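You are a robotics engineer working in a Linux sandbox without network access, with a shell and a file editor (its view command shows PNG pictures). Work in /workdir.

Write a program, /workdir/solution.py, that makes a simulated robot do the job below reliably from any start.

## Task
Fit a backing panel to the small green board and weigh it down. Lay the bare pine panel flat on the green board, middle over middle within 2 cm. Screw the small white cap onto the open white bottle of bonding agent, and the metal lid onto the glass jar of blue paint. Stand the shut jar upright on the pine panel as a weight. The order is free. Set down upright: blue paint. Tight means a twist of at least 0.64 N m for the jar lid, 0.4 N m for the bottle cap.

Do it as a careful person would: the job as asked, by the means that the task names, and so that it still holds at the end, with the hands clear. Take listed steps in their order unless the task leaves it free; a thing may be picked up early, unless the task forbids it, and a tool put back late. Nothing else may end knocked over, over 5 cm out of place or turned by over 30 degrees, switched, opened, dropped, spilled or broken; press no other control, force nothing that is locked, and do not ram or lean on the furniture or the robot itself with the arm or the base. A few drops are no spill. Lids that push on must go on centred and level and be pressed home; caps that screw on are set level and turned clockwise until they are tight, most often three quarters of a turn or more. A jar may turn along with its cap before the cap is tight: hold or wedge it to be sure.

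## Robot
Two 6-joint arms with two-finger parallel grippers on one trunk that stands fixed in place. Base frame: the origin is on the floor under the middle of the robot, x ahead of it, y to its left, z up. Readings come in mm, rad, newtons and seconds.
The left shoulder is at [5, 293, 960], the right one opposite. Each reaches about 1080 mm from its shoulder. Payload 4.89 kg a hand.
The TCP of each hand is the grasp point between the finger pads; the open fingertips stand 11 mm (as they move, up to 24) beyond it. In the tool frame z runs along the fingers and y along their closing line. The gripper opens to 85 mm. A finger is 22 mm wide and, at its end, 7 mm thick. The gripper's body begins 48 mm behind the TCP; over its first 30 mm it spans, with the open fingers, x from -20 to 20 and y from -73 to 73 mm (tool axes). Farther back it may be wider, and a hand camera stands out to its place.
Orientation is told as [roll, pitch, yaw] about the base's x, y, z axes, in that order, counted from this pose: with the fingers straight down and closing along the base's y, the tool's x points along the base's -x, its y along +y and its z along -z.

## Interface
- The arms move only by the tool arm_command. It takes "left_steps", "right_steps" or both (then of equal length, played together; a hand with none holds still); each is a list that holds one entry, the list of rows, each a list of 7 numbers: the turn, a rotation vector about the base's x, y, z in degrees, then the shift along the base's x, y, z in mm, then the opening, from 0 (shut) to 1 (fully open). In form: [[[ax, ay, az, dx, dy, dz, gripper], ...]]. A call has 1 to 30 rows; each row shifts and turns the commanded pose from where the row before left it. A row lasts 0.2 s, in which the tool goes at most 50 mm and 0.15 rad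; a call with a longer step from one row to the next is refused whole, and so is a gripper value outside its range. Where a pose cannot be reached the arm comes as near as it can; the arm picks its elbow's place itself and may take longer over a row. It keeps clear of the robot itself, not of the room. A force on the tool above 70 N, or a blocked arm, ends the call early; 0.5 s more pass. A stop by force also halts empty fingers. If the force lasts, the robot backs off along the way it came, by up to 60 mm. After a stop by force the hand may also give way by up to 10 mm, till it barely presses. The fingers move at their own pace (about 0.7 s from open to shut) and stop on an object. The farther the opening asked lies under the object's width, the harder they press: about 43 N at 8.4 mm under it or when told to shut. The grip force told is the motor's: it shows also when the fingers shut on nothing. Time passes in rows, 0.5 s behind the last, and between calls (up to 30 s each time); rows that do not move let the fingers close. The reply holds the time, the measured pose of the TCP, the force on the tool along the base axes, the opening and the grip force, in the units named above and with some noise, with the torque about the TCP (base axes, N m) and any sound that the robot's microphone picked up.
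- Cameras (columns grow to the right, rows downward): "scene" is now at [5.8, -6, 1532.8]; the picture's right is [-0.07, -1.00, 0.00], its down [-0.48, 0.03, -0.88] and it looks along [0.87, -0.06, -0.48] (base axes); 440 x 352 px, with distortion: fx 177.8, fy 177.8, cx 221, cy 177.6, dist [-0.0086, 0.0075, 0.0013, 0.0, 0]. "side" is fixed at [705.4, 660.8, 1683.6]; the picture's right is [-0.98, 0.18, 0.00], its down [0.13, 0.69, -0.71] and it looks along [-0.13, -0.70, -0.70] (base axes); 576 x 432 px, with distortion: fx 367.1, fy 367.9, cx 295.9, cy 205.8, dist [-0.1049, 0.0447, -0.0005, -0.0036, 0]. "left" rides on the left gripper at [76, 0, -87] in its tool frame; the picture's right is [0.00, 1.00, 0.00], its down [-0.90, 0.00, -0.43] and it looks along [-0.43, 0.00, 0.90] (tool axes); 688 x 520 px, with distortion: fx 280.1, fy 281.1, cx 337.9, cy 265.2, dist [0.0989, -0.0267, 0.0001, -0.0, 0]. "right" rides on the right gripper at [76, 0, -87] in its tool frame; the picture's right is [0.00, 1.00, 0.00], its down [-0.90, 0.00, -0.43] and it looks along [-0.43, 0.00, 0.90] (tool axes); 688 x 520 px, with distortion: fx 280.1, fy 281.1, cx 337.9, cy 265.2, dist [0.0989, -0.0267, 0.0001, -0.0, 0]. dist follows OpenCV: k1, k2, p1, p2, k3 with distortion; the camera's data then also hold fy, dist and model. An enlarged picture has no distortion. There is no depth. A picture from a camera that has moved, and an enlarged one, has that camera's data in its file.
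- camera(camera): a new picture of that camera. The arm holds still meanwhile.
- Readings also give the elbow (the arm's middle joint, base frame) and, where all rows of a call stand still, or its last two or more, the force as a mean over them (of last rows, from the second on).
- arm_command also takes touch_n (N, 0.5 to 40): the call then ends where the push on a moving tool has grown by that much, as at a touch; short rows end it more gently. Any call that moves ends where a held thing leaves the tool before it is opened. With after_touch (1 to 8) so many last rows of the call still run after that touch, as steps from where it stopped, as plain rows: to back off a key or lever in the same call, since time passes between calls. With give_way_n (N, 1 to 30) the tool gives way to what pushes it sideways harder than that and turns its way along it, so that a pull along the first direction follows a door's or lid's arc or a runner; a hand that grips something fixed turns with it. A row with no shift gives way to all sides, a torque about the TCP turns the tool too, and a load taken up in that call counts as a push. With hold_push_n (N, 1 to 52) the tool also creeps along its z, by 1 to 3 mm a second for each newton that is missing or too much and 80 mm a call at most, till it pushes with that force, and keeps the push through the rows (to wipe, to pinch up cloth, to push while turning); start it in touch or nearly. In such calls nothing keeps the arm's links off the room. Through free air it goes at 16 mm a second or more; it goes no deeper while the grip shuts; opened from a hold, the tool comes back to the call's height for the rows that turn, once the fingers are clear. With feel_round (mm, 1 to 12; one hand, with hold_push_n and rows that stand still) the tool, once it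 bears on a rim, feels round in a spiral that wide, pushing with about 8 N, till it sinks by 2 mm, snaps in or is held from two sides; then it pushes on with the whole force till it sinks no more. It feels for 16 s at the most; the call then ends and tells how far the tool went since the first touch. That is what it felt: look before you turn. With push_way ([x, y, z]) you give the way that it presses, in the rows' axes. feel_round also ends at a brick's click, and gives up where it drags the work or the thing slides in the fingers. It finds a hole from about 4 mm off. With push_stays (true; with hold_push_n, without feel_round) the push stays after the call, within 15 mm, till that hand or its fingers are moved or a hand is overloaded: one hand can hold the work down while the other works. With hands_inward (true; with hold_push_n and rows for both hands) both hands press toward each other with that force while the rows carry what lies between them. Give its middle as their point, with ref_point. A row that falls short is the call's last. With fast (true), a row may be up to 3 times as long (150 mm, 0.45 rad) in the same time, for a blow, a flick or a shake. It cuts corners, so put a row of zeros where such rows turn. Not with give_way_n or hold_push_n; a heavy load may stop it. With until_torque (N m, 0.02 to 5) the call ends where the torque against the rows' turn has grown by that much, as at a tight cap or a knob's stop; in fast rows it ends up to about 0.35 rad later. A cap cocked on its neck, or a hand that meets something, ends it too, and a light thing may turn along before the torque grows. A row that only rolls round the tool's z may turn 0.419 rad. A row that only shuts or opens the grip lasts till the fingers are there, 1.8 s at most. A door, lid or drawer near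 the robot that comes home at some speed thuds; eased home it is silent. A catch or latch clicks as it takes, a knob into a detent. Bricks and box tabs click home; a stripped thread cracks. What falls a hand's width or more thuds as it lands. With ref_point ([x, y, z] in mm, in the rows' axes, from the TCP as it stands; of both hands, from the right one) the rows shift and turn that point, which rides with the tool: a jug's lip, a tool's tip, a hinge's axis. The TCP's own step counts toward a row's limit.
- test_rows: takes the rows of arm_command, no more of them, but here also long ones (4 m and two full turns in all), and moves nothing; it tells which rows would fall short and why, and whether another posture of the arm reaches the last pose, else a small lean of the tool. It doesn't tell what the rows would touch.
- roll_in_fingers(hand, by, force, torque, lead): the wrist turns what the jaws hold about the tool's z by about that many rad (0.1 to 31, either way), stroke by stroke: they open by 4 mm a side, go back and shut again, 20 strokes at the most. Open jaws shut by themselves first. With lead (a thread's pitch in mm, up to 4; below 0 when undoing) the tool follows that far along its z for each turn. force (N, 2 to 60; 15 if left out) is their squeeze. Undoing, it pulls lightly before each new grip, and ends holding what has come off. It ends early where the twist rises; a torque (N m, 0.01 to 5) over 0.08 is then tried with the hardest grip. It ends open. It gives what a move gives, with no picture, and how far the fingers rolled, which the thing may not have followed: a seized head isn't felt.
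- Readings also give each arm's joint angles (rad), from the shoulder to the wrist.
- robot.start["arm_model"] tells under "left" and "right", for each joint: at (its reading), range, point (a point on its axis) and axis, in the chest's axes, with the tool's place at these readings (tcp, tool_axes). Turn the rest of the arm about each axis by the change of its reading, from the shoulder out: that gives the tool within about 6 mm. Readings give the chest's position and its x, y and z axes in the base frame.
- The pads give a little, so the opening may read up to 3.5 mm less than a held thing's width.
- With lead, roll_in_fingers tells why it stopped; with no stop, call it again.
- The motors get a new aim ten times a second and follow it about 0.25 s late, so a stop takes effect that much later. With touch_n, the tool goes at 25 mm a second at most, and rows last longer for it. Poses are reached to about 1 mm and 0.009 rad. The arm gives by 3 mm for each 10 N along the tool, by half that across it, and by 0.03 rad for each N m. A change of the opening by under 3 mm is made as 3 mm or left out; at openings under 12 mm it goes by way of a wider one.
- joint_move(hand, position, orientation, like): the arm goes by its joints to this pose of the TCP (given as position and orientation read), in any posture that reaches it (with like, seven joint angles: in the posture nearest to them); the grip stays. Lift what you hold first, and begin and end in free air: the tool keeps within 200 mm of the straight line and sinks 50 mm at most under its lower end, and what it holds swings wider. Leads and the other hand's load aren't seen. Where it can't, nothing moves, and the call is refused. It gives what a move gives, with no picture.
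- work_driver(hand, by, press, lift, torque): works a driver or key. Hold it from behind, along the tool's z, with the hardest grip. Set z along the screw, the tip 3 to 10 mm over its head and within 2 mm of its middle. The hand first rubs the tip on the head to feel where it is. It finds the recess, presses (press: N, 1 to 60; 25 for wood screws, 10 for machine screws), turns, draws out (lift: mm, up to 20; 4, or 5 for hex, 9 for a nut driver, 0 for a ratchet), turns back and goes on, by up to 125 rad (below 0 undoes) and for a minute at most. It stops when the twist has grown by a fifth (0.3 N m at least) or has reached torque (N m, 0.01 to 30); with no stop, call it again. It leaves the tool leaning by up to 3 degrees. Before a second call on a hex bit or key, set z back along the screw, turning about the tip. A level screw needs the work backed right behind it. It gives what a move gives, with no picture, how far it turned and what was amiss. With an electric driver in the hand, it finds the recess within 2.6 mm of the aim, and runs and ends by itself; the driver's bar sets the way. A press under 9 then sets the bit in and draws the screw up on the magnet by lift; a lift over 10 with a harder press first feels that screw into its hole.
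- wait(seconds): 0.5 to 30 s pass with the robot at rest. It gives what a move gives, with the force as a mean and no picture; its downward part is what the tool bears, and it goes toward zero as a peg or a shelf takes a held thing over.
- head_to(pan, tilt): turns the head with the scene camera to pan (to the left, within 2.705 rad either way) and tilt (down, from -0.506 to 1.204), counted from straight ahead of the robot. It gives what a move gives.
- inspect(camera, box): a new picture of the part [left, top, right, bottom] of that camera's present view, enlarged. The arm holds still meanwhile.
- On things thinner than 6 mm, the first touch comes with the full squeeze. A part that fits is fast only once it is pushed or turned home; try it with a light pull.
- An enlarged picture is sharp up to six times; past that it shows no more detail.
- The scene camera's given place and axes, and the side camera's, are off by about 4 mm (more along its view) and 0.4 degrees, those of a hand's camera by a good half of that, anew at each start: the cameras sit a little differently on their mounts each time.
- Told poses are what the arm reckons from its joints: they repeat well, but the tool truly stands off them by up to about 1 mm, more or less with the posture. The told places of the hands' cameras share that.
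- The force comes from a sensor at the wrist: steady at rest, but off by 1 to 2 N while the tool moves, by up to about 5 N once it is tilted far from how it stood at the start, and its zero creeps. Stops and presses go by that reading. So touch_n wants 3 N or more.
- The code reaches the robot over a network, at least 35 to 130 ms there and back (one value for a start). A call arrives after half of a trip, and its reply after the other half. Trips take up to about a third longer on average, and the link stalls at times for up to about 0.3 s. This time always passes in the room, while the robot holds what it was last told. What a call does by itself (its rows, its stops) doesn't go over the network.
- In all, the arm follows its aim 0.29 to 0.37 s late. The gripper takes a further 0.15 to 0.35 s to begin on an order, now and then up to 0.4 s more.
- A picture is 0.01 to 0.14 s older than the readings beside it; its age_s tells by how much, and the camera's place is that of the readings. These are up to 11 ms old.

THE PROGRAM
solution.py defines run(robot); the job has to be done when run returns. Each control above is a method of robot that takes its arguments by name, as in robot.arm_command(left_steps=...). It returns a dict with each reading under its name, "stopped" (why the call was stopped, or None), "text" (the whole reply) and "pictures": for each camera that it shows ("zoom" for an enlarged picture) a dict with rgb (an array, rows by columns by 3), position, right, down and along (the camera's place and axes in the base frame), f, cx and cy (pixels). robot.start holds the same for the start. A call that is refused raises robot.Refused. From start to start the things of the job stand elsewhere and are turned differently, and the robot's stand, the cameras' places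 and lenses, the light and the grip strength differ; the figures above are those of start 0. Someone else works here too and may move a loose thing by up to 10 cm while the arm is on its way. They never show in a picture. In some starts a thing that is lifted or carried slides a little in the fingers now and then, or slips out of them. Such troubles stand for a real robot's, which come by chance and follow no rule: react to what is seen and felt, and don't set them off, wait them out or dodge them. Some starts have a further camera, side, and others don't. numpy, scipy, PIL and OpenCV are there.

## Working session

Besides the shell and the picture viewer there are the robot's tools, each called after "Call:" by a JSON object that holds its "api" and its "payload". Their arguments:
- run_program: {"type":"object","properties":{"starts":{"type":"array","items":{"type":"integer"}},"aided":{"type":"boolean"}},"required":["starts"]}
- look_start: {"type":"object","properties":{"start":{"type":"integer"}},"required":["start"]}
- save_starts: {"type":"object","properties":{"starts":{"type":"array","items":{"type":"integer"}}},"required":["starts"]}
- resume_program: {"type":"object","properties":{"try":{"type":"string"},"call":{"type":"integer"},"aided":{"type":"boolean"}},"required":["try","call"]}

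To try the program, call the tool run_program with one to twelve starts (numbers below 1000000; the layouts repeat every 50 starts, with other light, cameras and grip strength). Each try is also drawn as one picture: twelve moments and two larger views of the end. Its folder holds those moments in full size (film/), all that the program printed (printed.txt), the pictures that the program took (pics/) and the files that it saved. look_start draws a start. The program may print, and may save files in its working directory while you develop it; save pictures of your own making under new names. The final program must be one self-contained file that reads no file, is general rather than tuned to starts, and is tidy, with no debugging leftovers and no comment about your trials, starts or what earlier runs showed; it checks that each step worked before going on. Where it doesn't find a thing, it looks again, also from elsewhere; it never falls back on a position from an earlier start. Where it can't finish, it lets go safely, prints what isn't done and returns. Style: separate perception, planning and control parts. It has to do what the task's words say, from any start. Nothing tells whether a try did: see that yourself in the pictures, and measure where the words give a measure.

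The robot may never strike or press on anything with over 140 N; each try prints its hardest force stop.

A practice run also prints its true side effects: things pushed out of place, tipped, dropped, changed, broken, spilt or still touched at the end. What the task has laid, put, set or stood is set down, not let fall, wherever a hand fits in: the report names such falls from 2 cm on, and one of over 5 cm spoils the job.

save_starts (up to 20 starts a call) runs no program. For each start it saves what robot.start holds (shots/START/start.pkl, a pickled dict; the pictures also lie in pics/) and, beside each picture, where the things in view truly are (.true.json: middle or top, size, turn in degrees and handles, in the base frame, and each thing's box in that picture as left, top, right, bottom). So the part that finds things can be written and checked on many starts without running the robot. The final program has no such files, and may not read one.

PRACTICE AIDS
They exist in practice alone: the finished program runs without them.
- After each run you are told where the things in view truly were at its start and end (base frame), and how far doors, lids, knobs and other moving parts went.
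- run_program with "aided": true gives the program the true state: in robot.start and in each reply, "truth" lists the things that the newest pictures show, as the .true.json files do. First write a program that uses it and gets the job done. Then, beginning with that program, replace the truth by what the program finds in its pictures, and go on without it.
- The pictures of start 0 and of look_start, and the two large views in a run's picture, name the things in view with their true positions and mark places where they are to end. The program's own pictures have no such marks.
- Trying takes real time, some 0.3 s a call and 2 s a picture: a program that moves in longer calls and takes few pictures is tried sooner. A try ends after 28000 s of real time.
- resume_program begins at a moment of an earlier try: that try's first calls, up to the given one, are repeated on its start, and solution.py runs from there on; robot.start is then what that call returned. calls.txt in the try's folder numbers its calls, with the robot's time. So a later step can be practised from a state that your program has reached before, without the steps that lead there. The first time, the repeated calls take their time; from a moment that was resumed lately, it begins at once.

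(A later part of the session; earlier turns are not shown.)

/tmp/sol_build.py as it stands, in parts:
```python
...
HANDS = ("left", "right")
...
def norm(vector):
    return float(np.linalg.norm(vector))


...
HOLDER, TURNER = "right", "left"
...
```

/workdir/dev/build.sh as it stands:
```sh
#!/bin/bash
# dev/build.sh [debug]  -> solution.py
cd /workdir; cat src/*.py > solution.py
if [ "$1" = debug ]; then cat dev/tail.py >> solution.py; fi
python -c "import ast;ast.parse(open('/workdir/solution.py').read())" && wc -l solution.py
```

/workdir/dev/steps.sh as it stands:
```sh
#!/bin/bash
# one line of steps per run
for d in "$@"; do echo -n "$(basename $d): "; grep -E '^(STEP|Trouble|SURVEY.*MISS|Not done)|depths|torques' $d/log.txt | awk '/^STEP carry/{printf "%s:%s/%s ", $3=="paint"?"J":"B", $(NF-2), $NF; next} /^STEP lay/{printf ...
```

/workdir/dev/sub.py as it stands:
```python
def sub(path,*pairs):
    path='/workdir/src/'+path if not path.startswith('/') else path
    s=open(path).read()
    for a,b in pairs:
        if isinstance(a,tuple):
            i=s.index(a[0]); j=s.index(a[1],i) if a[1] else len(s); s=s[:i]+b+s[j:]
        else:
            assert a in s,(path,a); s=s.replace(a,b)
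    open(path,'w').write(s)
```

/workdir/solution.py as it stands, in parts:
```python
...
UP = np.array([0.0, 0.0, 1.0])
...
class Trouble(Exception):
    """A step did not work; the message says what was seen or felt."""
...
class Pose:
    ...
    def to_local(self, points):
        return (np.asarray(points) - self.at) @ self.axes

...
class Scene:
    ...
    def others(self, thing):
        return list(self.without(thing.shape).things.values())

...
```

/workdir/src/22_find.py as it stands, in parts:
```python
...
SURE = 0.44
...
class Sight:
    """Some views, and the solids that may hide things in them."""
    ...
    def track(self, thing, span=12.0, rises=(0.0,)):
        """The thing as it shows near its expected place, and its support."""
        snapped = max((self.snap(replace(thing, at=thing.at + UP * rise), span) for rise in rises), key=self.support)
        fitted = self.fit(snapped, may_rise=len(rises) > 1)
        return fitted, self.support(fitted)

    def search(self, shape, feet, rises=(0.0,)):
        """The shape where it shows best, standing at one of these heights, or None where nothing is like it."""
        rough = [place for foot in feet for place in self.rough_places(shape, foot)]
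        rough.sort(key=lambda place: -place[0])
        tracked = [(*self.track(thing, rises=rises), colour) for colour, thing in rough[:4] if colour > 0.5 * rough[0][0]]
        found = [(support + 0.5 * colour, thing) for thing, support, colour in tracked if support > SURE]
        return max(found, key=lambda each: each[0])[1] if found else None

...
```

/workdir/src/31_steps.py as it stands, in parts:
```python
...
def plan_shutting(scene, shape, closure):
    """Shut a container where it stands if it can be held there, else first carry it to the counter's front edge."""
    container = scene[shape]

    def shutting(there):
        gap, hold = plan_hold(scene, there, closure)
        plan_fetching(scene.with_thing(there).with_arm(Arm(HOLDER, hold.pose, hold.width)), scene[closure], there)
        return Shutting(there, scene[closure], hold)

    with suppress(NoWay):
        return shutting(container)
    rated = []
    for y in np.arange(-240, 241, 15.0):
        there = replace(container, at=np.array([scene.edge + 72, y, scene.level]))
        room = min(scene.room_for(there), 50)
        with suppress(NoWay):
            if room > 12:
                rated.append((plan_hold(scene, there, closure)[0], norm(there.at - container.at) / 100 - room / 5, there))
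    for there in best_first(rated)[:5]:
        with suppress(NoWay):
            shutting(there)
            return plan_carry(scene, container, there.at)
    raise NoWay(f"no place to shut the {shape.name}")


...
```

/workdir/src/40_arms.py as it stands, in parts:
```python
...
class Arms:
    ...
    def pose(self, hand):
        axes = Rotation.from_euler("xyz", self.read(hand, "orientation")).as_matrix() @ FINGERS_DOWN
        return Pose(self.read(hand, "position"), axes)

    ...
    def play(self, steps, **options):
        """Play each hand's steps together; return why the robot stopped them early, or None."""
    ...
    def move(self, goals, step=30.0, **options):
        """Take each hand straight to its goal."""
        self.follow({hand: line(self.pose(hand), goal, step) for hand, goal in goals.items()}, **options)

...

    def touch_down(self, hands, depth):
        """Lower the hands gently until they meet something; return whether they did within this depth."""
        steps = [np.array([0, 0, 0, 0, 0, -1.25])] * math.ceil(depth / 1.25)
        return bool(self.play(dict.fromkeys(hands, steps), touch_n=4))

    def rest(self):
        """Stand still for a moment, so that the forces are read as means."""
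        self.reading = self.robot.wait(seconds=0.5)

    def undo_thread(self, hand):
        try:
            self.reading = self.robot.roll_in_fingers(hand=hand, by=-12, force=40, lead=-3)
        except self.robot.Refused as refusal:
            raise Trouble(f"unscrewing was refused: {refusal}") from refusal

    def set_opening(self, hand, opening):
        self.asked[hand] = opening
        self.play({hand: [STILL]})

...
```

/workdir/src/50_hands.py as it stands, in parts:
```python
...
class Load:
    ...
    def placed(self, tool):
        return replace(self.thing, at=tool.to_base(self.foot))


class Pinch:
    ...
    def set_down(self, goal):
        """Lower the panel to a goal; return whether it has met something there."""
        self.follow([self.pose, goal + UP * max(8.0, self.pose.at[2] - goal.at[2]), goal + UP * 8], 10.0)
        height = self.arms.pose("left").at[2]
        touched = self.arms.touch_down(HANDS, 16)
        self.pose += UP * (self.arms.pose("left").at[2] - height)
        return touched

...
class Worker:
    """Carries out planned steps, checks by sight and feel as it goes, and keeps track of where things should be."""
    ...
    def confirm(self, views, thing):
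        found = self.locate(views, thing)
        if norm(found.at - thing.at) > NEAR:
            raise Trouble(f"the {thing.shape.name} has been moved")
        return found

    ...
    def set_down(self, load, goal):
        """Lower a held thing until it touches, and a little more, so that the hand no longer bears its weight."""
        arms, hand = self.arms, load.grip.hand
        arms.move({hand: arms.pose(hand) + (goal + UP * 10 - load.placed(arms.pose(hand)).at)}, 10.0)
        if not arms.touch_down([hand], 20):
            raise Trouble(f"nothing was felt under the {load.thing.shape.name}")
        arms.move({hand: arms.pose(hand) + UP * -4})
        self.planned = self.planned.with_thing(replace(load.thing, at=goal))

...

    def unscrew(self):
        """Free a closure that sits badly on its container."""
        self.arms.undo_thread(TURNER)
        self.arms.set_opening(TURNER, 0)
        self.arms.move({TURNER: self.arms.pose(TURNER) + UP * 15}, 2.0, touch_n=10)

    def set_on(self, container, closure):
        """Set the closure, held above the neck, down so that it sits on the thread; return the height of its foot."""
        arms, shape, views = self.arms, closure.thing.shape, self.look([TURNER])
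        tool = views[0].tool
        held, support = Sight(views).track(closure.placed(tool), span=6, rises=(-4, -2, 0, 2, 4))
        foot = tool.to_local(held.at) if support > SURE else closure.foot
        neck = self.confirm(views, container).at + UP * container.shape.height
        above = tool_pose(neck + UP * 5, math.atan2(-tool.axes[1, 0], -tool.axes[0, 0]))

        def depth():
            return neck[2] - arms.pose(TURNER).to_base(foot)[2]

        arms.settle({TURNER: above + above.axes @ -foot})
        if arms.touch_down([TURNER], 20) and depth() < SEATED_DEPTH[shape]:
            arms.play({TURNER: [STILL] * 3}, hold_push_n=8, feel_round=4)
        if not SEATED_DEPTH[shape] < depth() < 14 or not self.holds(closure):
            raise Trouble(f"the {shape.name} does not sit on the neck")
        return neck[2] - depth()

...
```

```bash
cd /workdir; python - <<'E'
import sys; sys.path.insert(0,'dev')
from sub import sub
sub('50_hands.py',
 ('''        held, support = Sight(views).track(closure.placed(tool), span=6, rises=(-4, -2, 0, 2, 4))
        foot = tool.to_local(held.at) if support > SURE else closure.foot
        neck = self.confirm(views, container).at + UP * container.shape.height
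''','''        foot = tool.to_local(Sight(views).refine(closure.placed(tool), rises=(-4, -2, 0, 2, 4)).at)
        neck = Sight(views, self.planned.others(container)).refine(container).at + UP * container.shape.height
'''))
sub('22_find.py',
 ('''    def search(self, shape, feet, rises=(0.0,)):''','''    def refine(self, thing, rises=(0.0,)):
        """A thing that is held, and so can only be a little off, as it shows; unchanged if it does not show well."""
        found, support = self.track(thing, 6.0, rises)
        return found if support > SURE else thing

    def search(self, shape, feet, rises=(0.0,)):'''))
sub('31_steps.py',('scene.edge + 72, y','scene.edge + 69, y'))
E
cat > dev/fault1.py <<'E'

# fault injection: first try per closure: leave it after set_on; second: after run_down
FAULT = Counter()
_rd2 = Worker.run_down
def run_down(self, shape, height):
    FAULT[shape.name] += 1
    if FAULT[shape.name] == 1: raise Trouble('FAULT after set_on')
    h = _rd2(self, shape, height)
    if FAULT[shape.name] == 2: raise Trouble('FAULT after run_down')
    return h
Worker.run_down = run_down
E
dev/build.sh debug; cat dev/fault1.py >> solution.py
```

```text
1895 solution.py
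```

Call:
{"api": "resume_program", "payload": {"try": "018_start154", "call": 67, "aided": true}}

```text
start 154: the program ran to its end; ended at 1019 s after 342 calls; force stops 0; side effects: none; picture: runs/019_start154/film.png
truly, at the start (base frame, mm): pine sample board middle [670.0, -200.0, 994.0], turned 180.0 degrees; green sample board middle [650.0, 350.0, 919.0], turned -180.0 degrees; spare bonding agent bottle middle [949.0, 37.0, 976.0], turned 105.0 degrees; blue paint jar middle [637.0, 95.0, 961.0], turned 119.0 degrees; jar lid middle [630.0, 200.0, 917.0], turned -180.0 degrees; sponge middle [658.0, 470.0, 926.0]
truly, at the end (base frame, mm): pine sample board middle [651.0, 351.0, 938.0], turned -180.0 degrees; green sample board middle [650.0, 350.0, 919.0], turned 180.0 degrees; spare bonding agent bottle middle [949.0, 37.0, 976.0], turned 116.0 degrees; blue paint jar middle [651.0, 348.0, 999.0], turned 116.0 degrees; jar lid middle [651.0, 348.0, 1047.0], turned 11.0 degrees; sponge middle [658.0, 470.0, 926.0]; wax polish tin lid middle [670.0, -200.0, 983.0], turned 180.0 degrees
truly, parts that move: desk fan vanes turns from 0 (shut) to 180 (open) degrees: 0 at the start, 0 to 0 on the way, 0 at the end; top right counter drawer slides from 0 (shut) to 475 (open) mm: 0 at the start, 0 to 0 on the way, 0 at the end; second right counter drawer slides from 0 (shut) to 475 (open) mm: 0 at the start, 0 to 0 on the way, 0 at the end; desk fan speed dial turns from 0 (shut) to 120 (open) degrees: 0 at the start, 0 to 0 on the way, 0 at the end; cleaner spray bottle trigger turns from 0 (shut) to 20 (open) degrees: -0 at the start, -0 to -0 on the way, -0 at the end; left counter cupboard door turns from 0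 (shut) to 94 (open) degrees: 0 at the start, 0 to 0 on the way, 0 at the end
Trouble: FAULT after set_on
Trouble: FAULT after run_down
Trouble: FAULT after set_on
Trouble: FAULT after run_down
The job is done.
END t 1019.0 cpu 70
```

```bash
cd /workdir; grep -v "^  \(bottle\|paint\|pine\|green\) " runs/019_start154/log.txt | grep -v "support 0.[0-3]" | awk '/^   #/{ if ($0 ~ /by|feel|until/) print substr($0,1,420); next} {print substr($0,1,150)}' | grep -v "^  track \(paint\|bottle moved\)" | head -90
```

```text
SURVEY #9 t142 level 910.7 cpu 3.7  
  jar lid [629.73 200.51 910.69] 0.73 err [-0.27  0.51  0.69]
STEP shut paint jar
  track jar lid moved [-0.02 -0.32  0.  ] support 0.92 err [-0.3   0.2   0.69]
  track jar lid moved [2.7  0.19 0.  ] support 0.92 err [-0.3   0.19  0.69]
      truth: jar lid [630.0, 200.0, 918.0] -> [611.0, 90.0, 1049.0] tilt 0
  track jar lid moved [-0.46 -0.48 -0.91] support 0.87 err [-1.41 -0.65 -0.31]
      truth: jar lid [611.0, 91.0, 1049.0] -> [608.0, 88.0, 1026.0] tilt 0
   #28 t195 l16 [609.0, 90.1, 1023.2] F[-0.3, 0.9, 0.5] M0.02 op73.6 g39.1 q-2.02 {'touch_n': 4} stopped in row 14 (left hand): the force on the tool changed by as much as was asked; the commanded pose now lies on the row's line, as far along as t 
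Trouble: FAULT after set_on
SURVEY #45 t224 level 910.7 cpu 5.2  
  jar lid [ 609.54   90.   1004.99] 0.74 err [ 0.54  1.   -0.01]
STEP shut paint jar
  track jar lid moved [ 0.51 -1.59  0.  ] support 0.77 err [0.05 0.41 0.99]
   #62 t278 l0 [609.3, 90.1, 1023.4] F[0.1, 0.5, 0.3] M0.0 op85.1 g0.1 q1.79 r0 [605.5, 87.4, 955.2] F[-4.0, -2.5, 0.5] M0.21 op79.4 g38.8 q0.12 {'hand': 'left', 'by': -12, 'force': 40, 'lead': -3} it turns too hard, or the strokes slip, at about 1.82 N m ['fingers rolled: -0.436', 'strokes: 2']
      truth: jar lid [610.0, 88.0, 1012.0] -> [609.0, 88.0, 1027.0] tilt 0
      truth: jar lid [609.0, 88.0, 1027.0] -> [609.0, 86.0, 1048.0] tilt 0
  track jar lid moved [-0.08 -0.39 -1.91] support 0.71 err [ 0.05  1.62 -0.74]
      truth: jar lid [609.0, 86.0, 1048.0] -> [610.0, 87.0, 1026.0] tilt 0
   #68 t289 l16 [609.7, 88.8, 1031.9] F[-0.3, 0.3, 0.5] M0.01 op73.6 g39.3 q1.79 {'touch_n': 4} stopped in row 9 (left hand): the force on the tool changed by as much as was asked; the commanded pose now lies on the row's line, as far along as th 
   #69 t292 l3 [609.9, 89.7, 1023.9] F[-0.9, 1.7, 0.8] M0.01 op73.6 g38.2 q1.79 {'hold_push_n': 8, 'feel_round': 4} stopped in row 3 (left hand): it sank and bears again, or is held from two sides; the commanded pose is now the measured one ['the left tool went since the first touch: [-0.1, 1.0, -5.2]']
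   #71 t300 l24 [609.6, 88.8, 1020.3] F[-0.7, 0.4, 1.0] M-0.11 op73.0 g38.6 q-2.59 {'hold_push_n': 6, 'until_torque': 0.2} stopped in row 24 (left hand): the torque grew by the amount asked; the commanded pose is now the measured one 
  depths 9.5 -> 13.0
Trouble: FAULT after run_down
SURVEY #88 t330 level 910.7 cpu 5.5  
  jar lid [ 610.19   88.89 1001.83] 0.73 err [ 0.19  0.89 -0.17]
STEP carry bottle [949.72  37.85 910.69] -> [607.5  -90.   910.69] left lean 45
      truth: ent bottle [949.0, 37.0, 977.0] -> [607.0, -91.0, 989.0] tilt 0
   #98 t364 l16 [596.9, -87.7, 1053.9] F[0.5, -0.4, -0.2] M0.08 op25.9 g39.8 q0.30 {'touch_n': 4} stopped in row 12 (left hand): the force on the tool changed by as much as was asked; the commanded pose now lies on the row's line, as far along as t 
SURVEY #112 t383 level 910.7 cpu 4.6  
  jar lid [ 610.29   88.92 1001.83] 0.76 err [ 0.29  0.92 -0.17]
STEP shut bottle
  track bottle cap moved [-0.42 -0.19  0.  ] support 0.85 err [-0.11  0.41  0.69]
  track bottle cap moved [-1.06  1.41  0.  ] support 0.85 err [-0.06  0.41  0.69]
      truth: bottle cap [650.0, 0.0, 918.0] -> [606.0, -90.0, 1078.0] tilt 0
  track bottle cap moved [-0.25  0.41  0.13] support 0.69 err [0.25 0.36 0.91]
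      truth: bottle cap [606.0, -90.0, 1078.0] -> [607.0, -89.0, 1057.0] tilt 0
   #131 t434 l16 [606.2, -89.9, 1064.3] F[0.1, 0.9, 0.1] M0.01 op29.4 g39.8 q-1.25 {'touch_n': 4} stopped in row 11 (left hand): the force on the tool changed by as much as was asked; the commanded pose now lies on the row's line, as far along as t 
Trouble: FAULT after set_on
SURVEY #148 t464 level 910.7 cpu 5.8  
  jar lid [ 610.29   88.91 1001.83] 0.75 err [ 0.29  0.91 -0.17]
STEP shut bottle
  track bottle cap moved [-0.8   1.71  0.  ] support 0.64 err [0.08 0.72 1.03]
   #164 t550 l0 [606.3, -87.0, 1071.9] F[-0.1, 1.1, 0.1] M-0.03 op29.4 g39.8 q2.57 r0 [602.7, -88.2, 954.2] F[-3.6, -1.3, 1.6] M0.1 op54.7 g34.8 q0.05 {'hand': 'left', 'by': -12, 'force': 40, 'lead': -3} it has come off its thread and is still held ['fingers rolled: -6.475', 'strokes: 4']
  track bottle cap moved [ 1.42 -1.34  0.11] support 0.45 err [0.39 0.7  1.67]
      truth: bottle cap [607.0, -90.0, 1078.0] -> [604.0, -86.0, 1055.0] tilt 0
   #171 t561 l16 [605.6, -86.1, 1065.2] F[1.0, -0.1, 1.1] M0.01 op29.4 g39.9 q2.57 {'touch_n': 4} stopped in row 13 (left hand): the force on the tool changed by as much as was asked; the commanded pose now lies on the row's line, as far along as t 
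   #173 t569 l29 [605.0, -86.1, 1061.9] F[0.0, -0.9, 5.9] M0.04 op29.4 g20.0 q-2.73 {'hold_push_n': 6, 'until_torque': 0.12}  
   #177 t581 l29 [606.2, -86.1, 1058.1] F[0.5, -0.2, 1.1] M-0.21 op29.4 g18.1 q0.53 {'hold_push_n': 6, 'until_torque': 0.12} stopped in row 13 (left hand): the torque grew by the amount asked; the commanded pose is now the measured one 
  depths 5.5 -> 10.3
Trouble: FAULT after run_down
SURVEY #194 t610 level 910.7 cpu 6.1  
  jar lid [ 610.21   89.01 1001.83] 0.75 err [ 0.21  1.01 -0.17]
STEP shut paint jar
  track jar lid moved [-0.82  2.62  0.  ] support 0.88 err [-0.61  0.63 -0.17]
   #209 t684 l0 [610.0, 91.4, 1028.6] F[0.1, 0.9, 0.4] M-0.01 op73.9 g39.3 q2.59 r0 [602.9, 90.2, 955.3] F[-3.8, -1.0, 1.7] M0.08 op78.7 g38.8 q0.13 {'hand': 'left', 'by': -12, 'force': 40, 'lead': -3} it has come off its thread and is still held ['fingers rolled: -5.934', 'strokes: 3']
      truth: jar lid [610.0, 91.0, 1032.0] -> [606.0, 90.0, 1048.0] tilt 0
  track jar lid moved [-1.14  0.62 -1.28] support 0.79 err [-0.87  0.93 -0.36]
      truth: jar lid [606.0, 90.0, 1048.0] -> [610.0, 91.0, 1026.0] tilt 1
   #216 t696 l16 [610.2, 91.4, 1024.2] F[-0.9, 0.6, 0.8] M0.02 op73.9 g39.7 q2.59 {'touch_n': 4} stopped in row 16 (left hand): the force on the tool changed by as much as was asked; the commanded pose now lies on the row's line, as far along as t 
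   #218 t705 l29 [610.6, 92.4, 1020.2] F[-0.8, 1.0, -0.7] M-0.07 op72.3 g13.0 q-1.76 {'hold_push_n': 6, 'until_torque': 0.2} stopped in row 26 (left hand): the torque grew by the amount asked; the commanded pose is now the measured one 
  depths 9.4 -> 13.4
  torques jar lid [-0.01  0.08  0.15  0.27  0.43  0.53  0.64  0.77  0.85  0.88  0.98]
SURVEY #246 t750 level 910.7 cpu 4.9  
STEP carry paint jar [610.72  91.98 910.69] -> [650.48 350.58 948.43] left lean 0
      truth:  paint jar [610.0, 91.0, 961.0] -> [651.0, 349.0, 1011.0] tilt 0
      truth: jar lid [610.0, 91.0, 1009.0] -> [651.0, 349.0, 1059.0] tilt 0
  track pine panel moved [0.65 0.07 0.  ] support 0.89 err [0.13 0.66 0.43] dyaw 0.5
   #256 t781 l16 [650.8, 350.2, 1053.2] F[-0.5, 0.6, -4.8] M0.0 op72.3 g38.8 q-0.37 {'touch_n': 4} stopped in row 11 (left hand): the force on the tool changed by as much as was asked; the commanded pose now lies on the row's line, as far along as t 
SURVEY #270 t798 level 910.7 cpu 5.4  
STEP shut bottle
  track bottle cap moved [-0.53  1.85  0.  ] support 0.72 err [-0.65  0.98  0.27]
   #283 t887 l0 [604.5, -85.3, 1069.3] F[0.9, 1.2, -0.4] M-0.04 op30.1 g40.0 q2.57 r0 [599.8, -86.5, 955.2] F[-2.5, -2.0, 1.5] M0.23 op54.7 g38.8 q0.06 {'hand': 'left', 'by': -12, 'force': 40, 'lead': -3} it has come off its thread and is still held ['fingers rolled: -9.076', 'strokes: 4']
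      truth: bottle cap [605.0, -86.0, 1065.0] -> [604.0, -86.0, 1080.0] tilt 0
  track bottle cap moved [ 0.31 -0.45  0.41] support 0.55 err [0.12 0.27 1.12]
      truth: bottle cap [604.0, -86.0, 1080.0] -> [605.0, -85.0, 1055.0] tilt 1
   #290 t898 l16 [604.8, -83.6, 1070.5] F[-0.6, 1.1, 0.7] M-0.01 op30.1 g39.5 q2.56 {'touch_n': 4} stopped in row 7 (left hand): the force on the tool changed by as much as was asked; the commanded pose now lies on the row's line, as far along as th 
   #291 t902 l3 [604.7, -85.5, 1064.1] F[0.4, 1.2, 0.3] M-0.02 op30.1 g40.7 q2.57 {'hold_push_n': 8, 'feel_round': 4} stopped in row 3 (left hand): it sank and bears again, or is held from two sides; the commanded pose is now the measured one ['the left tool went since the first touch: [-0.1, -2.0, -6.3]']
   #293 t911 l29 [604.7, -85.3, 1060.4] F[-1.3, 1.5, 4.3] M-0.01 op30.1 g21.0 q-2.75 {'hold_push_n': 6, 'until_torque': 0.12}  
   #297 t922 l30 [604.8, -85.2, 1056.3] F[-1.1, 1.0, 0.6] M-0.23 op29.4 g18.8 q0.54 {'hold_push_n': 6, 'until_torque': 0.12} stopped in row 14 (left hand): the torque grew by the amount asked; the commanded pose is now the measured one 
  depths 5.8 -> 10.9
  torques bottle cap [-0.2   0.45  0.51  0.56]
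SURVEY #318 t958 level 910.7 cpu 4.7  
STEP carry bottle [605.49 -85.65 910.69] -> [949.9   37.36 910.69] right lean 30
      truth: ent bottle [605.0, -86.0, 977.0] -> [950.0, 37.0, 989.0] tilt 0
      truth: bottle cap [605.0, -86.0, 1040.0] -> [950.0, 37.0, 1052.0] tilt 0
   #327 t990 r16 [945.0, 36.1, 1010.8] F[-1.4, 0.5, -0.2] M-0.05 op56.0 g39.1 q0.08 {'touch_n': 4} stopped in row 13 (right hand): the force on the tool changed by as much as was asked; the commanded pose now lies on the row's line, as far along as  
SURVEY #341 t1011 level 910.7 cpu 4.7  
The job is done.
END t 1019.0 cpu 70
```

```bash
cd /workdir; python - <<'E'
import sys; sys.path.insert(0,'dev')
from sub import sub
sub('50_hands.py',
 (('    def unscrew(self):','    def set_on(self'),'''    def unscrew(self):
        """Lift a closure that sits badly off its container, and unscrew it if a light pull does not free it."""
        arms = self.arms
        if arms.feel_along([TURNER], UP * 15):
            arms.undo_thread(TURNER)
            arms.set_opening(TURNER, 0)
            arms.move({TURNER: arms.pose(TURNER) + UP * 15}, 2.0, touch_n=10)

'''),
 ('self.arms.touch_down(HANDS, 16)','self.arms.feel_along(HANDS, UP * -16)'),
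 ('arms.touch_down([hand], 20)','arms.feel_along([hand], UP * -20)'),
 ('arms.touch_down([TURNER], 20)','arms.feel_along([TURNER], UP * -20)'))
sub('40_arms.py',
 (('    def touch_down(self','    def rest(self'),'''    def feel_along(self, hands, shift):
        """Shift the hands gently until they meet resistance; return whether they did."""
        count = math.ceil(norm(shift) / 1.25)
        return bool(self.play(dict.fromkeys(hands, [np.append(np.zeros(3), shift / count)] * count), touch_n=4))

'''))
E
grep -n touch_down src/*; dev/build.sh debug
```

```text
1897 solution.py
```

Call:
{"api": "run_program", "payload": {"starts": [20,21,22,23,24,25,26,27,28,29]}}

```text
start 20: the program ran to its end; ended at 550 s after 240 calls; force stops 0; side effects: none; picture: runs/020_start20/film.png
truly, at the start (base frame, mm): pine sample board middle [670.0, -250.0, 994.0], turned 180.0 degrees; green sample board middle [702.0, 301.0, 919.0], turned -180.0 degrees; spare bonding agent bottle middle [682.0, -124.0, 976.0], turned -32.0 degrees; blue paint jar middle [941.0, 74.0, 961.0], turned -149.0 degrees; wax polish tin middle [670.0, -250.0, 945.0], turned 180.0 degrees
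truly, at the end (base frame, mm): pine sample board middle [702.0, 301.0, 938.0], turned 180.0 degrees; green sample board middle [702.0, 301.0, 919.0], turned -180.0 degrees; spare bonding agent bottle middle [683.0, -124.0, 976.0], turned -34.0 degrees; blue paint jar middle [703.0, 300.0, 999.0], turned -154.0 degrees; jar lid middle [703.0, 300.0, 1047.0], turned -85.0 degrees; sponge middle [658.0, 425.0, 926.0]; wax polish tin lid middle [670.0, -250.0, 983.0], turned 180.0 degrees; wax polish tin middle [670.0, -250.0, 945.0], turned 180.0 degrees
truly, parts that move: desk fan vanes turns from 0 (shut) to 180 (open) degrees: 0 at the start, 0 to 0 on the way, 0 at the end; desk fan speed dial turns from 0 (shut) to 120 (open) degrees: 0 at the start, 0 to 0 on the way, 0 at the end; cleaner spray bottle trigger turns from 0 (shut) to 20 (open) degrees: -0 at the start, -0 to -0 on the way, -0 at the end; top right counter drawer slides from 0 (shut) to 475 (open) mm: 0 at the start, 0 to 0 on the way, 0 at the end; second right counter drawer slides from 0 (shut) to 475 (open) mm: 0 at the start, 0 to 0 on the way, 0 at the end; left counter cupboard door turns from 0 (shut) to 94 (open) degrees: 0 at the start, 0 to 0 on the way, 0 at the end
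The job is done.
END t 550.0 cpu 61

start 21: the program ran to its end; ended at 511 s after 238 calls; force stops 0; side effects: none; picture: runs/020_start21/film.png
truly, at the start (base frame, mm): pine sample board middle [670.0, -200.0, 994.0], turned 180.0 degrees; green sample board middle [650.0, 350.0, 919.0], turned 180.0 degrees; spare bonding agent bottle middle [869.0, -144.0, 976.0], turned -3.0 degrees; blue paint jar middle [736.0, -78.0, 961.0], turned 65.0 degrees; wax polish tin middle [670.0, -200.0, 945.0], turned 180.0 degrees; bottle cap middle [650.0, 0.0, 918.0], turned 180.0 degrees; desk fan vanes middle [858.0, -514.0, 1175.0], turned to 0.0 degrees (shut 0.0, open 180.0)
truly, at the end (base frame, mm): pine sample board middle [651.0, 349.0, 938.0], turned -180.0 degrees; green sample board middle [650.0, 350.0, 919.0], turned 180.0 degrees; spare bonding agent bottle middle [870.0, -146.0, 976.0], turned -5.0 degrees; blue paint jar middle [652.0, 349.0, 999.0], turned 55.0 degrees; jar lid middle [652.0, 349.0, 1047.0], turned -90.0 degrees; sponge middle [658.0, 470.0, 926.0]; wax polish tin lid middle [670.0, -200.0, 983.0], turned 180.0 degrees
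truly, parts that move: desk fan vanes turns from 0 (shut) to 180 (open) degrees: 0 at the start, 0 to 0 on the way, 0 at the end; desk fan speed dial turns from 0 (shut) to 120 (open) degrees: 0 at the start, 0 to 0 on the way, 0 at the end; top right counter drawer slides from 0 (shut) to 475 (open) mm: 0 at the start, 0 to 0 on the way, 0 at the end; cleaner spray bottle trigger turns from 0 (shut) to 20 (open) degrees: -0 at the start, -0 to -0 on the way, -0 at the end; second right counter drawer slides from 0 (shut) to 475 (open) mm: 0 at the start, 0 to 0 on the way, 0 at the end; left counter cupboard door turns from 0 (shut) to 94 (open) degrees: 0 at the start, 0 to 0 on the way, 0 at the end
The job is done.
END t 511.0 cpu 57

start 22: the program ran to its end; ended at 545 s after 241 calls; force stops 0; side effects: none; picture: runs/020_start22/film.png
truly, at the start (base frame, mm): pine sample board middle [670.0, -250.0, 994.0], turned 180.0 degrees; green sample board middle [606.0, 271.0, 919.0], turned -3.0 degrees; spare bonding agent bottle middle [942.0, -119.0, 976.0], turned -101.0 degrees; blue paint jar middle [812.0, 38.0, 961.0], turned -134.0 degrees; jar lid middle [630.0, 150.0, 917.0], turned 180.0 degrees; sponge middle [658.0, 420.0, 926.0]
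truly, at the end (base frame, mm): pine sample board middle [607.0, 269.0, 938.0], turned 177.0 degrees; green sample board middle [606.0, 271.0, 919.0], turned -3.0 degrees; spare bonding agent bottle middle [944.0, -118.0, 976.0], turned -104.0 degrees; blue paint jar middle [607.0, 272.0, 999.0], turned -135.0 degrees; jar lid middle [607.0, 272.0, 1047.0], turned -80.0 degrees; sponge middle [658.0, 420.0, 926.0]; wax polish tin lid middle [670.0, -250.0, 983.0], turned 180.0 degrees; wax polish tin middle [670.0, -250.0, 945.0], turned 180.0 degrees
truly, parts that move: desk fan vanes turns from 0 (shut) to 180 (open) degrees: 0 at the start, 0 to 0 on the way, 0 at the end; desk fan speed dial turns from 0 (shut) to 120 (open) degrees: 0 at the start, 0 to 0 on the way, 0 at the end; cleaner spray bottle trigger turns from 0 (shut) to 20 (open) degrees: -0 at the start, -0 to -0 on the way, -0 at the end; top right counter drawer slides from 0 (shut) to 475 (open) mm: 0 at the start, 0 to 0 on the way, 0 at the end; second right counter drawer slides from 0 (shut) to 475 (open) mm: 0 at the start, 0 to 0 on the way, 0 at the end; left counter cupboard door turns from 0 (shut) to 94 (open) degrees: 0 at the start, 0 to 0 on the way, 0 at the end
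The job is done.
END t 545.3 cpu 56

start 23: the program ran to its end; ended at 529 s after 236 calls; force stops 0; side effects: none; picture: runs/020_start23/film.png
truly, at the start (base frame, mm): pine sample board middle [670.0, -200.0, 994.0], turned 180.0 degrees; green sample board middle [623.0, 327.0, 919.0], turned 173.0 degrees; spare bonding agent bottle middle [946.0, -231.0, 976.0], turned -26.0 degrees; blue paint jar middle [743.0, 79.0, 961.0], turned -111.0 degrees; jar lid middle [630.0, 200.0, 917.0], turned 180.0 degrees; bottle cap middle [650.0, 0.0, 918.0], turned 180.0 degrees
truly, at the end (base frame, mm): pine sample board middle [623.0, 326.0, 938.0], turned 173.0 degrees; green sample board middle [623.0, 327.0, 919.0], turned 173.0 degrees; spare bonding agent bottle middle [946.0, -231.0, 976.0], turned -26.0 degrees; blue paint jar middle [624.0, 327.0, 999.0], turned -112.0 degrees; jar lid middle [624.0, 327.0, 1047.0], turned -79.0 degrees; sponge middle [658.0, 470.0, 926.0]; wax polish tin lid middle [670.0, -200.0, 983.0], turned 180.0 degrees
truly, parts that move: desk fan vanes turns from 0 (shut) to 180 (open) degrees: 0 at the start, -0.8 to 0 on the way, -0.8 at the end; desk fan speed dial turns from 0 (shut) to 120 (open) degrees: 0 at the start, 0 to 0 on the way, 0 at the end; top right counter drawer slides from 0 (shut) to 475 (open) mm: 0 at the start, 0 to 0 on the way, 0 at the end; cleaner spray bottle trigger turns from 0 (shut) to 20 (open) degrees: -0 at the start, -0 to -0 on the way, -0 at the end; second right counter drawer slides from 0 (shut) to 475 (open) mm: 0 at the start, 0 to 0 on the way, 0 at the end; left counter cupboard door turns from 0 (shut) to 94 (open) degrees: 0 at the start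, 0 to 0 on the way, 0 at the end
The job is done.
END t 529.2 cpu 55

start 24: the program ran to its end; ended at 581 s after 267 calls; force stops 0; side effects: something was spilt; picture: runs/020_start24/film.png
truly, at the start (base frame, mm): pine sample board middle [670.0, -150.0, 994.0], turned 180.0 degrees; green sample board middle [610.0, 399.0, 919.0], turned 179.0 degrees; spare bonding agent bottle middle [771.0, -279.0, 976.0], turned -68.0 degrees; blue paint jar middle [955.0, 73.0, 961.0], turned 64.0 degrees; wax polish tin middle [670.0, -150.0, 945.0], turned 180.0 degrees
truly, at the end (base frame, mm): pine sample board middle [612.0, 400.0, 938.0], turned 179.0 degrees; green sample board middle [610.0, 399.0, 919.0], turned 179.0 degrees; spare bonding agent bottle middle [771.0, -279.0, 976.0], turned -67.0 degrees; blue paint jar middle [614.0, 392.0, 999.0], turned 7.0 degrees; jar lid middle [614.0, 392.0, 1047.0], turned -77.0 degrees; sponge middle [658.0, 524.0, 926.0]; bottle cap middle [771.0, -279.0, 1040.0], turned 101.0 degrees
truly, parts that move: desk fan vanes turns from 0 (shut) to 180 (open) degrees: 0 at the start, 0 to 0 on the way, 0 at the end; desk fan speed dial turns from 0 (shut) to 120 (open) degrees: 0 at the start, 0 to 0 on the way, 0 at the end; top right counter drawer slides from 0 (shut) to 475 (open) mm: 0 at the start, 0 to 0 on the way, 0 at the end; cleaner spray bottle trigger turns from 0 (shut) to 20 (open) degrees: -0 at the start, -0 to -0 on the way, -0 at the end; second right counter drawer slides from 0 (shut) to 475 (open) mm: 0 at the start, 0 to 0 on the way, 0 at the end; left counter cupboard door turns from 0 (shut) to 94 (open) degrees: 0 at the start, 0 to 0 on the way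, 0 at the end
Trouble: stopped in row 14 (left hand): the held thing left the tool; the commanded pose is now the measured one
The job is done.
END t 580.8 cpu 62

start 25: the program ran to its end; ended at 567 s after 258 calls; force stops 0; side effects: none; picture: runs/020_start25/film.png
truly, at the start (base frame, mm): pine sample board middle [670.0, -250.0, 994.0], turned 180.0 degrees; green sample board middle [652.0, 278.0, 919.0], turned -16.0 degrees; spare bonding agent bottle middle [911.0, -252.0, 976.0], turned 22.0 degrees; blue paint jar middle [894.0, 64.0, 961.0], turned 71.0 degrees; jar lid middle [630.0, 150.0, 917.0], turned 180.0 degrees
truly, at the end (base frame, mm): pine sample board middle [654.0, 278.0, 938.0], turned 164.0 degrees; green sample board middle [652.0, 278.0, 919.0], turned -16.0 degrees; spare bonding agent bottle middle [912.0, -252.0, 976.0], turned 23.0 degrees; blue paint jar middle [668.0, 269.0, 999.0], turned 70.0 degrees; jar lid middle [668.0, 269.0, 1047.0], turned -82.0 degrees; sponge middle [658.0, 420.0, 926.0]; wax polish tin lid middle [670.0, -250.0, 983.0], turned 180.0 degrees; wax polish tin middle [670.0, -250.0, 945.0], turned 180.0 degrees
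truly, parts that move: desk fan vanes turns from 0 (shut) to 180 (open) degrees: 0 at the start, 0 to 0 on the way, 0 at the end; desk fan speed dial turns from 0 (shut) to 120 (open) degrees: 0 at the start, 0 to 0 on the way, 0 at the end; cleaner spray bottle trigger turns from 0 (shut) to 20 (open) degrees: -0 at the start, -0 to -0 on the way, -0 at the end; top right counter drawer slides from 0 (shut) to 475 (open) mm: 0 at the start, 0 to 0 on the way, 0 at the end; second right counter drawer slides from 0 (shut) to 475 (open) mm: 0 at the start, 0 to 0 on the way, 0 at the end; left counter cupboard door turns from 0 (shut) to 94 (open) degrees: 0 at the start, 0 to 0 on the way, 0 at the end
The job is done.
END t 566.6 cpu 66

start 26: the program ran to its end; ended at 573 s after 260 calls; force stops 0; side effects: none; picture: runs/020_start26/film.png
truly, at the start (base frame, mm): pine sample board middle [670.0, -200.0, 994.0], turned 180.0 degrees; green sample board middle [684.0, 309.0, 919.0], turned 168.0 degrees; spare bonding agent bottle middle [860.0, 115.0, 976.0], turned 76.0 degrees; blue paint jar middle [746.0, 55.0, 961.0], turned -177.0 degrees
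truly, at the end (base frame, mm): pine sample board middle [685.0, 310.0, 938.0], turned 169.0 degrees; green sample board middle [684.0, 309.0, 919.0], turned 168.0 degrees; spare bonding agent bottle middle [859.0, 114.0, 976.0], turned 76.0 degrees; blue paint jar middle [686.0, 309.0, 999.0], turned -157.0 degrees; jar lid middle [686.0, 309.0, 1047.0], turned -80.0 degrees; sponge middle [658.0, 470.0, 926.0]; wax polish tin lid middle [670.0, -200.0, 983.0], turned 180.0 degrees
truly, parts that move: desk fan vanes turns from 0 (shut) to 180 (open) degrees: 0 at the start, 0 to 0 on the way, 0 at the end; desk fan speed dial turns from 0 (shut) to 120 (open) degrees: 0 at the start, 0 to 0 on the way, 0 at the end; top right counter drawer slides from 0 (shut) to 475 (open) mm: 0 at the start, 0 to 0 on the way, 0 at the end; cleaner spray bottle trigger turns from 0 (shut) to 20 (open) degrees: -0 at the start, -0 to -0 on the way, -0 at the end; second right counter drawer slides from 0 (shut) to 475 (open) mm: 0 at the start, 0 to 0 on the way, 0 at the end; left counter cupboard door turns from 0 (shut) to 94 (open) degrees: 0 at the start, 0 to 0 on the way, 0 at the end
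Trouble: stopped in row 11 (right hand): the held thing left the tool; the commanded pose is now the measured one
The job is done.
END t 572.6 cpu 69

start 27: the program ran to its end; ended at 409 s after 187 calls; force stops 0; side effects: none; picture: runs/020_start27/film.png
truly, at the start (base frame, mm): pine sample board middle [670.0, -250.0, 994.0], turned 180.0 degrees; green sample board middle [650.0, 300.0, 919.0], turned -180.0 degrees; spare bonding agent bottle middle [571.0, -37.0, 976.0], turned -177.0 degrees; blue paint jar middle [775.0, -14.0, 961.0], turned -127.0 degrees; jar lid middle [630.0, 150.0, 917.0], turned -180.0 degrees
truly, at the end (base frame, mm): pine sample board middle [651.0, 301.0, 938.0], turned -180.0 degrees; green sample board middle [650.0, 300.0, 919.0], turned 180.0 degrees; spare bonding agent bottle middle [571.0, -37.0, 976.0], turned -177.0 degrees; blue paint jar middle [652.0, 301.0, 999.0], turned -127.0 degrees; jar lid middle [652.0, 301.0, 1047.0], turned -81.0 degrees; sponge middle [658.0, 420.0, 926.0]; wax polish tin lid middle [670.0, -250.0, 983.0], turned 180.0 degrees; wax polish tin middle [670.0, -250.0, 945.0], turned 180.0 degrees
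truly, parts that move: desk fan vanes turns from 0 (shut) to 180 (open) degrees: 0 at the start, 0 to 0 on the way, 0 at the end; desk fan speed dial turns from 0 (shut) to 120 (open) degrees: 0 at the start, 0 to 0 on the way, 0 at the end; cleaner spray bottle trigger turns from 0 (shut) to 20 (open) degrees: -0 at the start, -0 to -0 on the way, -0 at the end; top right counter drawer slides from 0 (shut) to 475 (open) mm: 0 at the start, 0 to 0 on the way, 0 at the end; second right counter drawer slides from 0 (shut) to 475 (open) mm: 0 at the start, 0 to 0 on the way, 0 at the end; left counter cupboard door turns from 0 (shut) to 94 (open) degrees: 0 at the start, 0 to 0 on the way, 0 at the end
The job is done.
END t 408.7 cpu 43

start 28: the program ran to its end; ended at 441 s after 220 calls; force stops 0; side effects: none; picture: runs/020_start28/film.png
truly, at the start (base frame, mm): pine sample board middle [670.0, -200.0, 994.0], turned 180.0 degrees; green sample board middle [743.0, 268.0, 919.0], turned -91.0 degrees; spare bonding agent bottle middle [725.0, 71.0, 976.0], turned -102.0 degrees; blue paint jar middle [900.0, 34.0, 961.0], turned -31.0 degrees; wax polish tin middle [670.0, -200.0, 945.0], turned 180.0 degrees; jar lid middle [630.0, 200.0, 917.0], turned 180.0 degrees; bottle cap middle [650.0, 0.0, 918.0], turned 180.0 degrees
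truly, at the end (base frame, mm): pine sample board middle [670.0, -200.0, 994.0], turned 180.0 degrees; green sample board middle [743.0, 268.0, 919.0], turned -91.0 degrees; spare bonding agent bottle middle [726.0, 71.0, 976.0], turned -97.0 degrees; blue paint jar middle [603.0, 91.0, 961.0], turned -34.0 degrees; sponge middle [658.0, 470.0, 926.0]; jar lid middle [603.0, 91.0, 1009.0], turned -83.0 degrees
truly, parts that move: desk fan vanes turns from 0 (shut) to 180 (open) degrees: 0 at the start, 0 to 0 on the way, 0 at the end; desk fan speed dial turns from 0 (shut) to 120 (open) degrees: 0 at the start, 0 to 0 on the way, 0 at the end; top right counter drawer slides from 0 (shut) to 475 (open) mm: 0 at the start, 0 to 0 on the way, 0 at the end; cleaner spray bottle trigger turns from 0 (shut) to 20 (open) degrees: -0 at the start, -0 to -0 on the way, -0 at the end; second right counter drawer slides from 0 (shut) to 475 (open) mm: 0 at the start, 0 to 0 on the way, 0 at the end; left counter cupboard door turns from 0 (shut) to 94 (open) degrees: 0 at the start, 0 to 0 on the way, 0 at the end
Trouble: no room to take the panel between the hands
Trouble: no room to take the panel between the hands
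Trouble: no room to take the panel between the hands
Trouble: no room to take the panel between the hands
Not done: lay the panel on the green board; stand the jar on the panel
END t 440.8 cpu 59

start 29: the program ran to its end; ended at 563 s after 250 calls; force stops 0; side effects: none; picture: runs/020_start29/film.png
truly, at the start (base frame, mm): pine sample board middle [670.0, -250.0, 994.0], turned 180.0 degrees; green sample board middle [650.0, 300.0, 919.0], turned 180.0 degrees; spare bonding agent bottle middle [901.0, -35.0, 976.0], turned 48.0 degrees; blue paint jar middle [867.0, 119.0, 961.0], turned -114.0 degrees; jar lid middle [630.0, 150.0, 917.0], turned 180.0 degrees; sponge middle [658.0, 420.0, 926.0]
truly, at the end (base frame, mm): pine sample board middle [681.0, 241.0, 938.0], turned 179.0 degrees; green sample board middle [680.0, 239.0, 919.0], turned 179.0 degrees; spare bonding agent bottle middle [902.0, -37.0, 976.0], turned 48.0 degrees; blue paint jar middle [682.0, 242.0, 999.0], turned -115.0 degrees; jar lid middle [682.0, 242.0, 1047.0], turned 15.0 degrees; sponge middle [658.0, 420.0, 926.0]; wax polish tin lid middle [670.0, -250.0, 983.0], turned 180.0 degrees; wax polish tin middle [670.0, -250.0, 945.0], turned 180.0 degrees
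truly, parts that move: desk fan vanes turns from 0 (shut) to 180 (open) degrees: 0 at the start, 0 to 0 on the way, 0 at the end; desk fan speed dial turns from 0 (shut) to 120 (open) degrees: 0 at the start, 0 to 0 on the way, 0 at the end; cleaner spray bottle trigger turns from 0 (shut) to 20 (open) degrees: -0 at the start, -0 to -0 on the way, -0 at the end; top right counter drawer slides from 0 (shut) to 475 (open) mm: 0 at the start, 0 to 0 on the way, 0 at the end; second right counter drawer slides from 0 (shut) to 475 (open) mm: 0 at the start, 0 to 0 on the way, 0 at the end; left counter cupboard door turns from 0 (shut) to 94 (open) degrees: 0 at the start, 0 to 0 on the way, 0 at the end
The job is done.
END t 562.8 cpu 63
```

```bash
cd /workdir; dev/steps.sh runs/020*; for s in 24 26; do echo == $s; grep -B9 -A12 "held thing left the tool; the commanded pose is now the measured one $" runs/020_start$s/log.txt | cut -c1-200 | head -34; done
```

```text
020_start20: lay J:left/30 shut (9.9>13.0 1.02) J:left/15 B:right/0 shut (7.3>12.5 0.6) B:left/0  feel=0
020_start21: lay J:right/15 shut (8.2>11.7 0.98) J:left/0 B:right/30 shut (5.9>10.5 0.6) B:left/30  feel=0
020_start22: lay J:right/15 shut (9.8>14.9 0.91) J:left/0 B:right/45 shut (7.0>11.5 0.57) B:right/30  feel=1
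020_start23: lay J:right/15 shut (9.3>12.7 0.93) J:left/0 B:right/45 shut (6.2>11.3 0.56) B:right/30  feel=0
020_start24: lay J:left/45 <<Trouble: stopped in row 14 (left hand): the held thing left the tool; >> J:right/30 shut (10.3>14.8 0.93) J:left/0 B:right/15 shut (7.1>12.1 0.59) B:right/15  feel=0
020_start25: lay J:left/30 shut (9.6>12.5 0.93) J:left/0 J:left/0 B:right/45 shut (7.1>11.8 0.58) B:right/30  feel=0
020_start26: lay J:right/15 <<Trouble: stopped in row 11 (right hand): the held thing left the tool;>> J:left/15 shut (9.5>13.1 0.93) J:left/0 B:left/30 shut (7.5>12.4 0.59) B:right/30  feel=1
020_start27: lay J:right/15 shut (9.3>12.7 0.93) J:left/0 shut (7.2>12.0 0.61)  feel=0
020_start28: J:left/30 shut (9.7>12.8 0.9) B:left/15 shut (6.8>11.7 0.59) B:left/0 <<Trouble: no room to take the panel between the hands>> <<Trouble: no room to take the panel between the hands>> <<Trouble: no room to take the panel between the hands>> <<Trouble: no room to take the panel between the hands>> <<Not done: lay the panel on the green board; stand the jar on the panel>>  feel=0
020_start29: lay J:left/30 shut (5.8>11.6 0.94) J:left/0 B:left/45 shut (6.7>11.8 0.59) B:right/30  feel=1
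== 24
   #46 t96 l20 [901.6, 87.4, 1067.1] F[-1.0, 0.6, -2.0] M-0.05 op85.3 g0.1 q-0.03   
  track paint jar moved [1.17 0.   0.  ] support 0.67 
  track paint jar moved [-4.47  1.14  0.  ] support 0.67 
   #48 t98 l2 [902.5, 86.4, 1067.4] F[-0.7, 0.4, -2.0] M-0.04 op85.3 g0.1 q-0.03   
   #49 t101 l15 [950.9, 73.9, 1018.4] F[-1.1, 0.3, -2.2] M-0.02 op85.3 g0.1 q-0.03 {'touch_n': 8}  
   #50 t103 l2 [949.7, 72.7, 1017.2] F[-0.9, 0.1, -1.0] M-0.01 op85.3 g0.1 q-0.03   
   #51 t104 l2 [949.6, 73.7, 1018.5] F[-1.4, 0.1, -2.0] M0.0 op85.3 g0.1 q-0.03   
   #52 t106 l2 [950.6, 74.0, 1018.3] F[-1.5, -0.4, -1.8] M0.04 op85.3 g0.1 q-0.03   
   #53 t108 l1 [950.6, 74.0, 1018.2] F[-1.2, -0.1, -2.0] M0.02 op66.4 g37.2 q-0.03   
   #54 t111 l30 [816.6, -9.4, 1030.5] F[0.5, -0.4, 0.1] M0.02 op18.1 g0.0 q0.09  stopped in row 14 (left hand): the held thing left the tool; the commanded pose is now the measured one 
   #55 t112 l0 [816.4, -9.5, 1032.4] F[-0.7, -0.3, 2.3] M0.03 op3.1 g33.8 q0.09 r0 [398.8, -429.2, 1229.8] F[-0.3, -0.4, -0.2] M-0.01 op85.3 g0.1 q-0.44 {'seconds': 0.5}  
   #56 t115 l1 [816.1, -10.3, 1032.5] F[-1.0, -0.6, -2.0] M-0.05 op6.3 g0.1 q0.09   
   #57 t117 l1 [816.7, -9.5, 1032.5] F[-1.2, -0.1, -1.6] M0.01 op85.3 g0.1 q0.09   
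   #58 t119 l8 [768.9, 3.7, 1080.3] F[-0.8, 0.2, -0.9] M-0.02 op85.3 g0.1 q0.09   
Trouble: stopped in row 14 (left hand): the held thing left the tool; the commanded pose is now the measured one
   #59 t124 l19 [399.4, 429.7, 1229.9] F[0.5, 0.2, 0.2] M0.0 op85.3 g0.1 q-0.43   
   #60 t126 l6 [600.8, 340.1, 1229.5] F[-0.1, -0.4, -0.2] M0.01 op85.3 g0.1 q-0.11 r6 [599.7, -339.9, 1230.1] F[-1.3, 0.9, -0.4] M-0.04 op85.3 g0.1 q-0.11   
   #63 t128 l6 [619.3, 134.8, 1230.7] F[0.6, 0.7, -0.9] M-0.03 op85.3 g0.0 q0.28 r6 [620.0, -134.9, 1229.8] F[-1.5, 0.1, -0.6] M0.0 op85.3 g0.0 q0.28   
   #66 t132 l13 [720.4, 230.2, 1149.8] F[0.3, -0.2, 0.0] M-0.01 op85.3 g0.2 q-1.31 r13 [720.3, -230.6, 1150.0] F[-0.4, 0.5, -0.5] M0.01 op85.3 g0.1 q-1.31   
SURVEY #68 t132 level 911.2 cpu 4.9  
  bottle [ 770.42 -278.85  911.23] 0.79 
  paint jar [846.4  -62.44 911.23] 0.59 
== 26
   #46 t88 l13 [400.2, 430.5, 1229.8] F[0.7, -0.6, -0.9] M-0.01 op85.1 g0.1 q-0.43 r13 [400.3, -428.9, 1230.8] F[0.4, 0.6, -0.2] M0.0 op85.1 g0.2 q-0.43   
STEP carry paint jar [746.08  56.09 910.61] -> [607.5  -90.   910.61] right lean 15
   #47 t96 r21 [726.8, 50.6, 1084.7] F[0.4, 0.4, 0.2] M-0.03 op85.1 g0.1 q0.20   
  track paint jar moved [ 1.22 -0.85  0.  ] support 0.71 
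  track paint jar moved [-2.68 -0.82  0.  ] support 0.71 
  track paint jar moved [10.98  7.85  0.  ] support 0.13 
   #49 t97 r2 [728.0, 49.7, 1084.4] F[0.4, 0.4, -0.1] M-0.03 op85.1 g0.0 q0.20   
   #50 t101 r16 [746.0, 54.3, 1016.4] F[0.2, 0.6, 0.5] M-0.02 op85.1 g0.1 q0.19 {'touch_n': 8}  
   #51 t104 r1 [746.0, 54.4, 1016.5] F[0.5, 1.2, 0.5] M0.0 op66.4 g28.7 q0.19   
   #52 t107 r21 [711.2, -58.1, 1039.2] F[0.5, 0.2, 0.9] M-0.05 op0.0 g21.4 q0.06  stopped in row 11 (right hand): the held thing left the tool; the commanded pose is now the measured one 
   #53 t108 l0 [400.4, 430.6, 1229.8] F[0.0, -0.5, -0.5] M-0.01 op85.1 g0.1 q-0.43 r0 [710.8, -57.7, 1039.0] F[0.4, 0.4, 0.5] M-0.05 op0.0 g21.2 q0.06 {'seconds': 0.5}  
   #54 t109 r1 [710.7, -57.7, 1039.3] F[0.4, 0.4, 1.0] M-0.06 op4.0 g0.0 q0.06   
   #55 t111 r1 [710.7, -57.8, 1038.7] F[0.2, 0.6, 0.2] M-0.05 op85.1 g0.0 q0.06   
   #56 t113 r8 [693.4, -61.9, 1106.4] F[0.5, 0.5, -0.3] M-0.05 op85.1 g0.0 q0.07   
Trouble: stopped in row 11 (right hand): the held thing left the tool; the commanded pose is now the measured one
   #57 t118 r18 [400.2, -430.1, 1230.2] F[0.5, 0.8, 0.0] M-0.01 op85.1 g0.0 q-0.44   
   #58 t120 l6 [600.2, 340.3, 1229.2] F[0.0, 0.0, -0.5] M0.01 op85.1 g0.0 q-0.11 r6 [600.3, -340.3, 1230.2] F[0.0, 0.7, 0.3] M-0.06 op85.1 g0.1 q-0.11   
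   #61 t122 l6 [619.1, 134.0, 1230.9] F[0.4, -0.4, -0.6] M0.01 op85.1 g0.1 q0.28 r6 [619.2, -134.3, 1230.6] F[0.5, 0.3, 0.4] M-0.04 op85.1 g0.1 q0.28   
   #64 t125 l13 [720.9, 230.8, 1150.5] F[0.4, -0.7, 0.2] M0.0 op85.1 g0.0 q-1.32 r13 [720.9, -231.1, 1150.2] F[0.0, 0.0, 0.2] M0.0 op85.1 g0.1 q-1.32   
SURVEY #66 t125 level 910.6 cpu 5.8  
  bottle [859.32 114.81 910.61] 0.76 
  paint jar [731.03 -70.8  910.61] 0.64 
```

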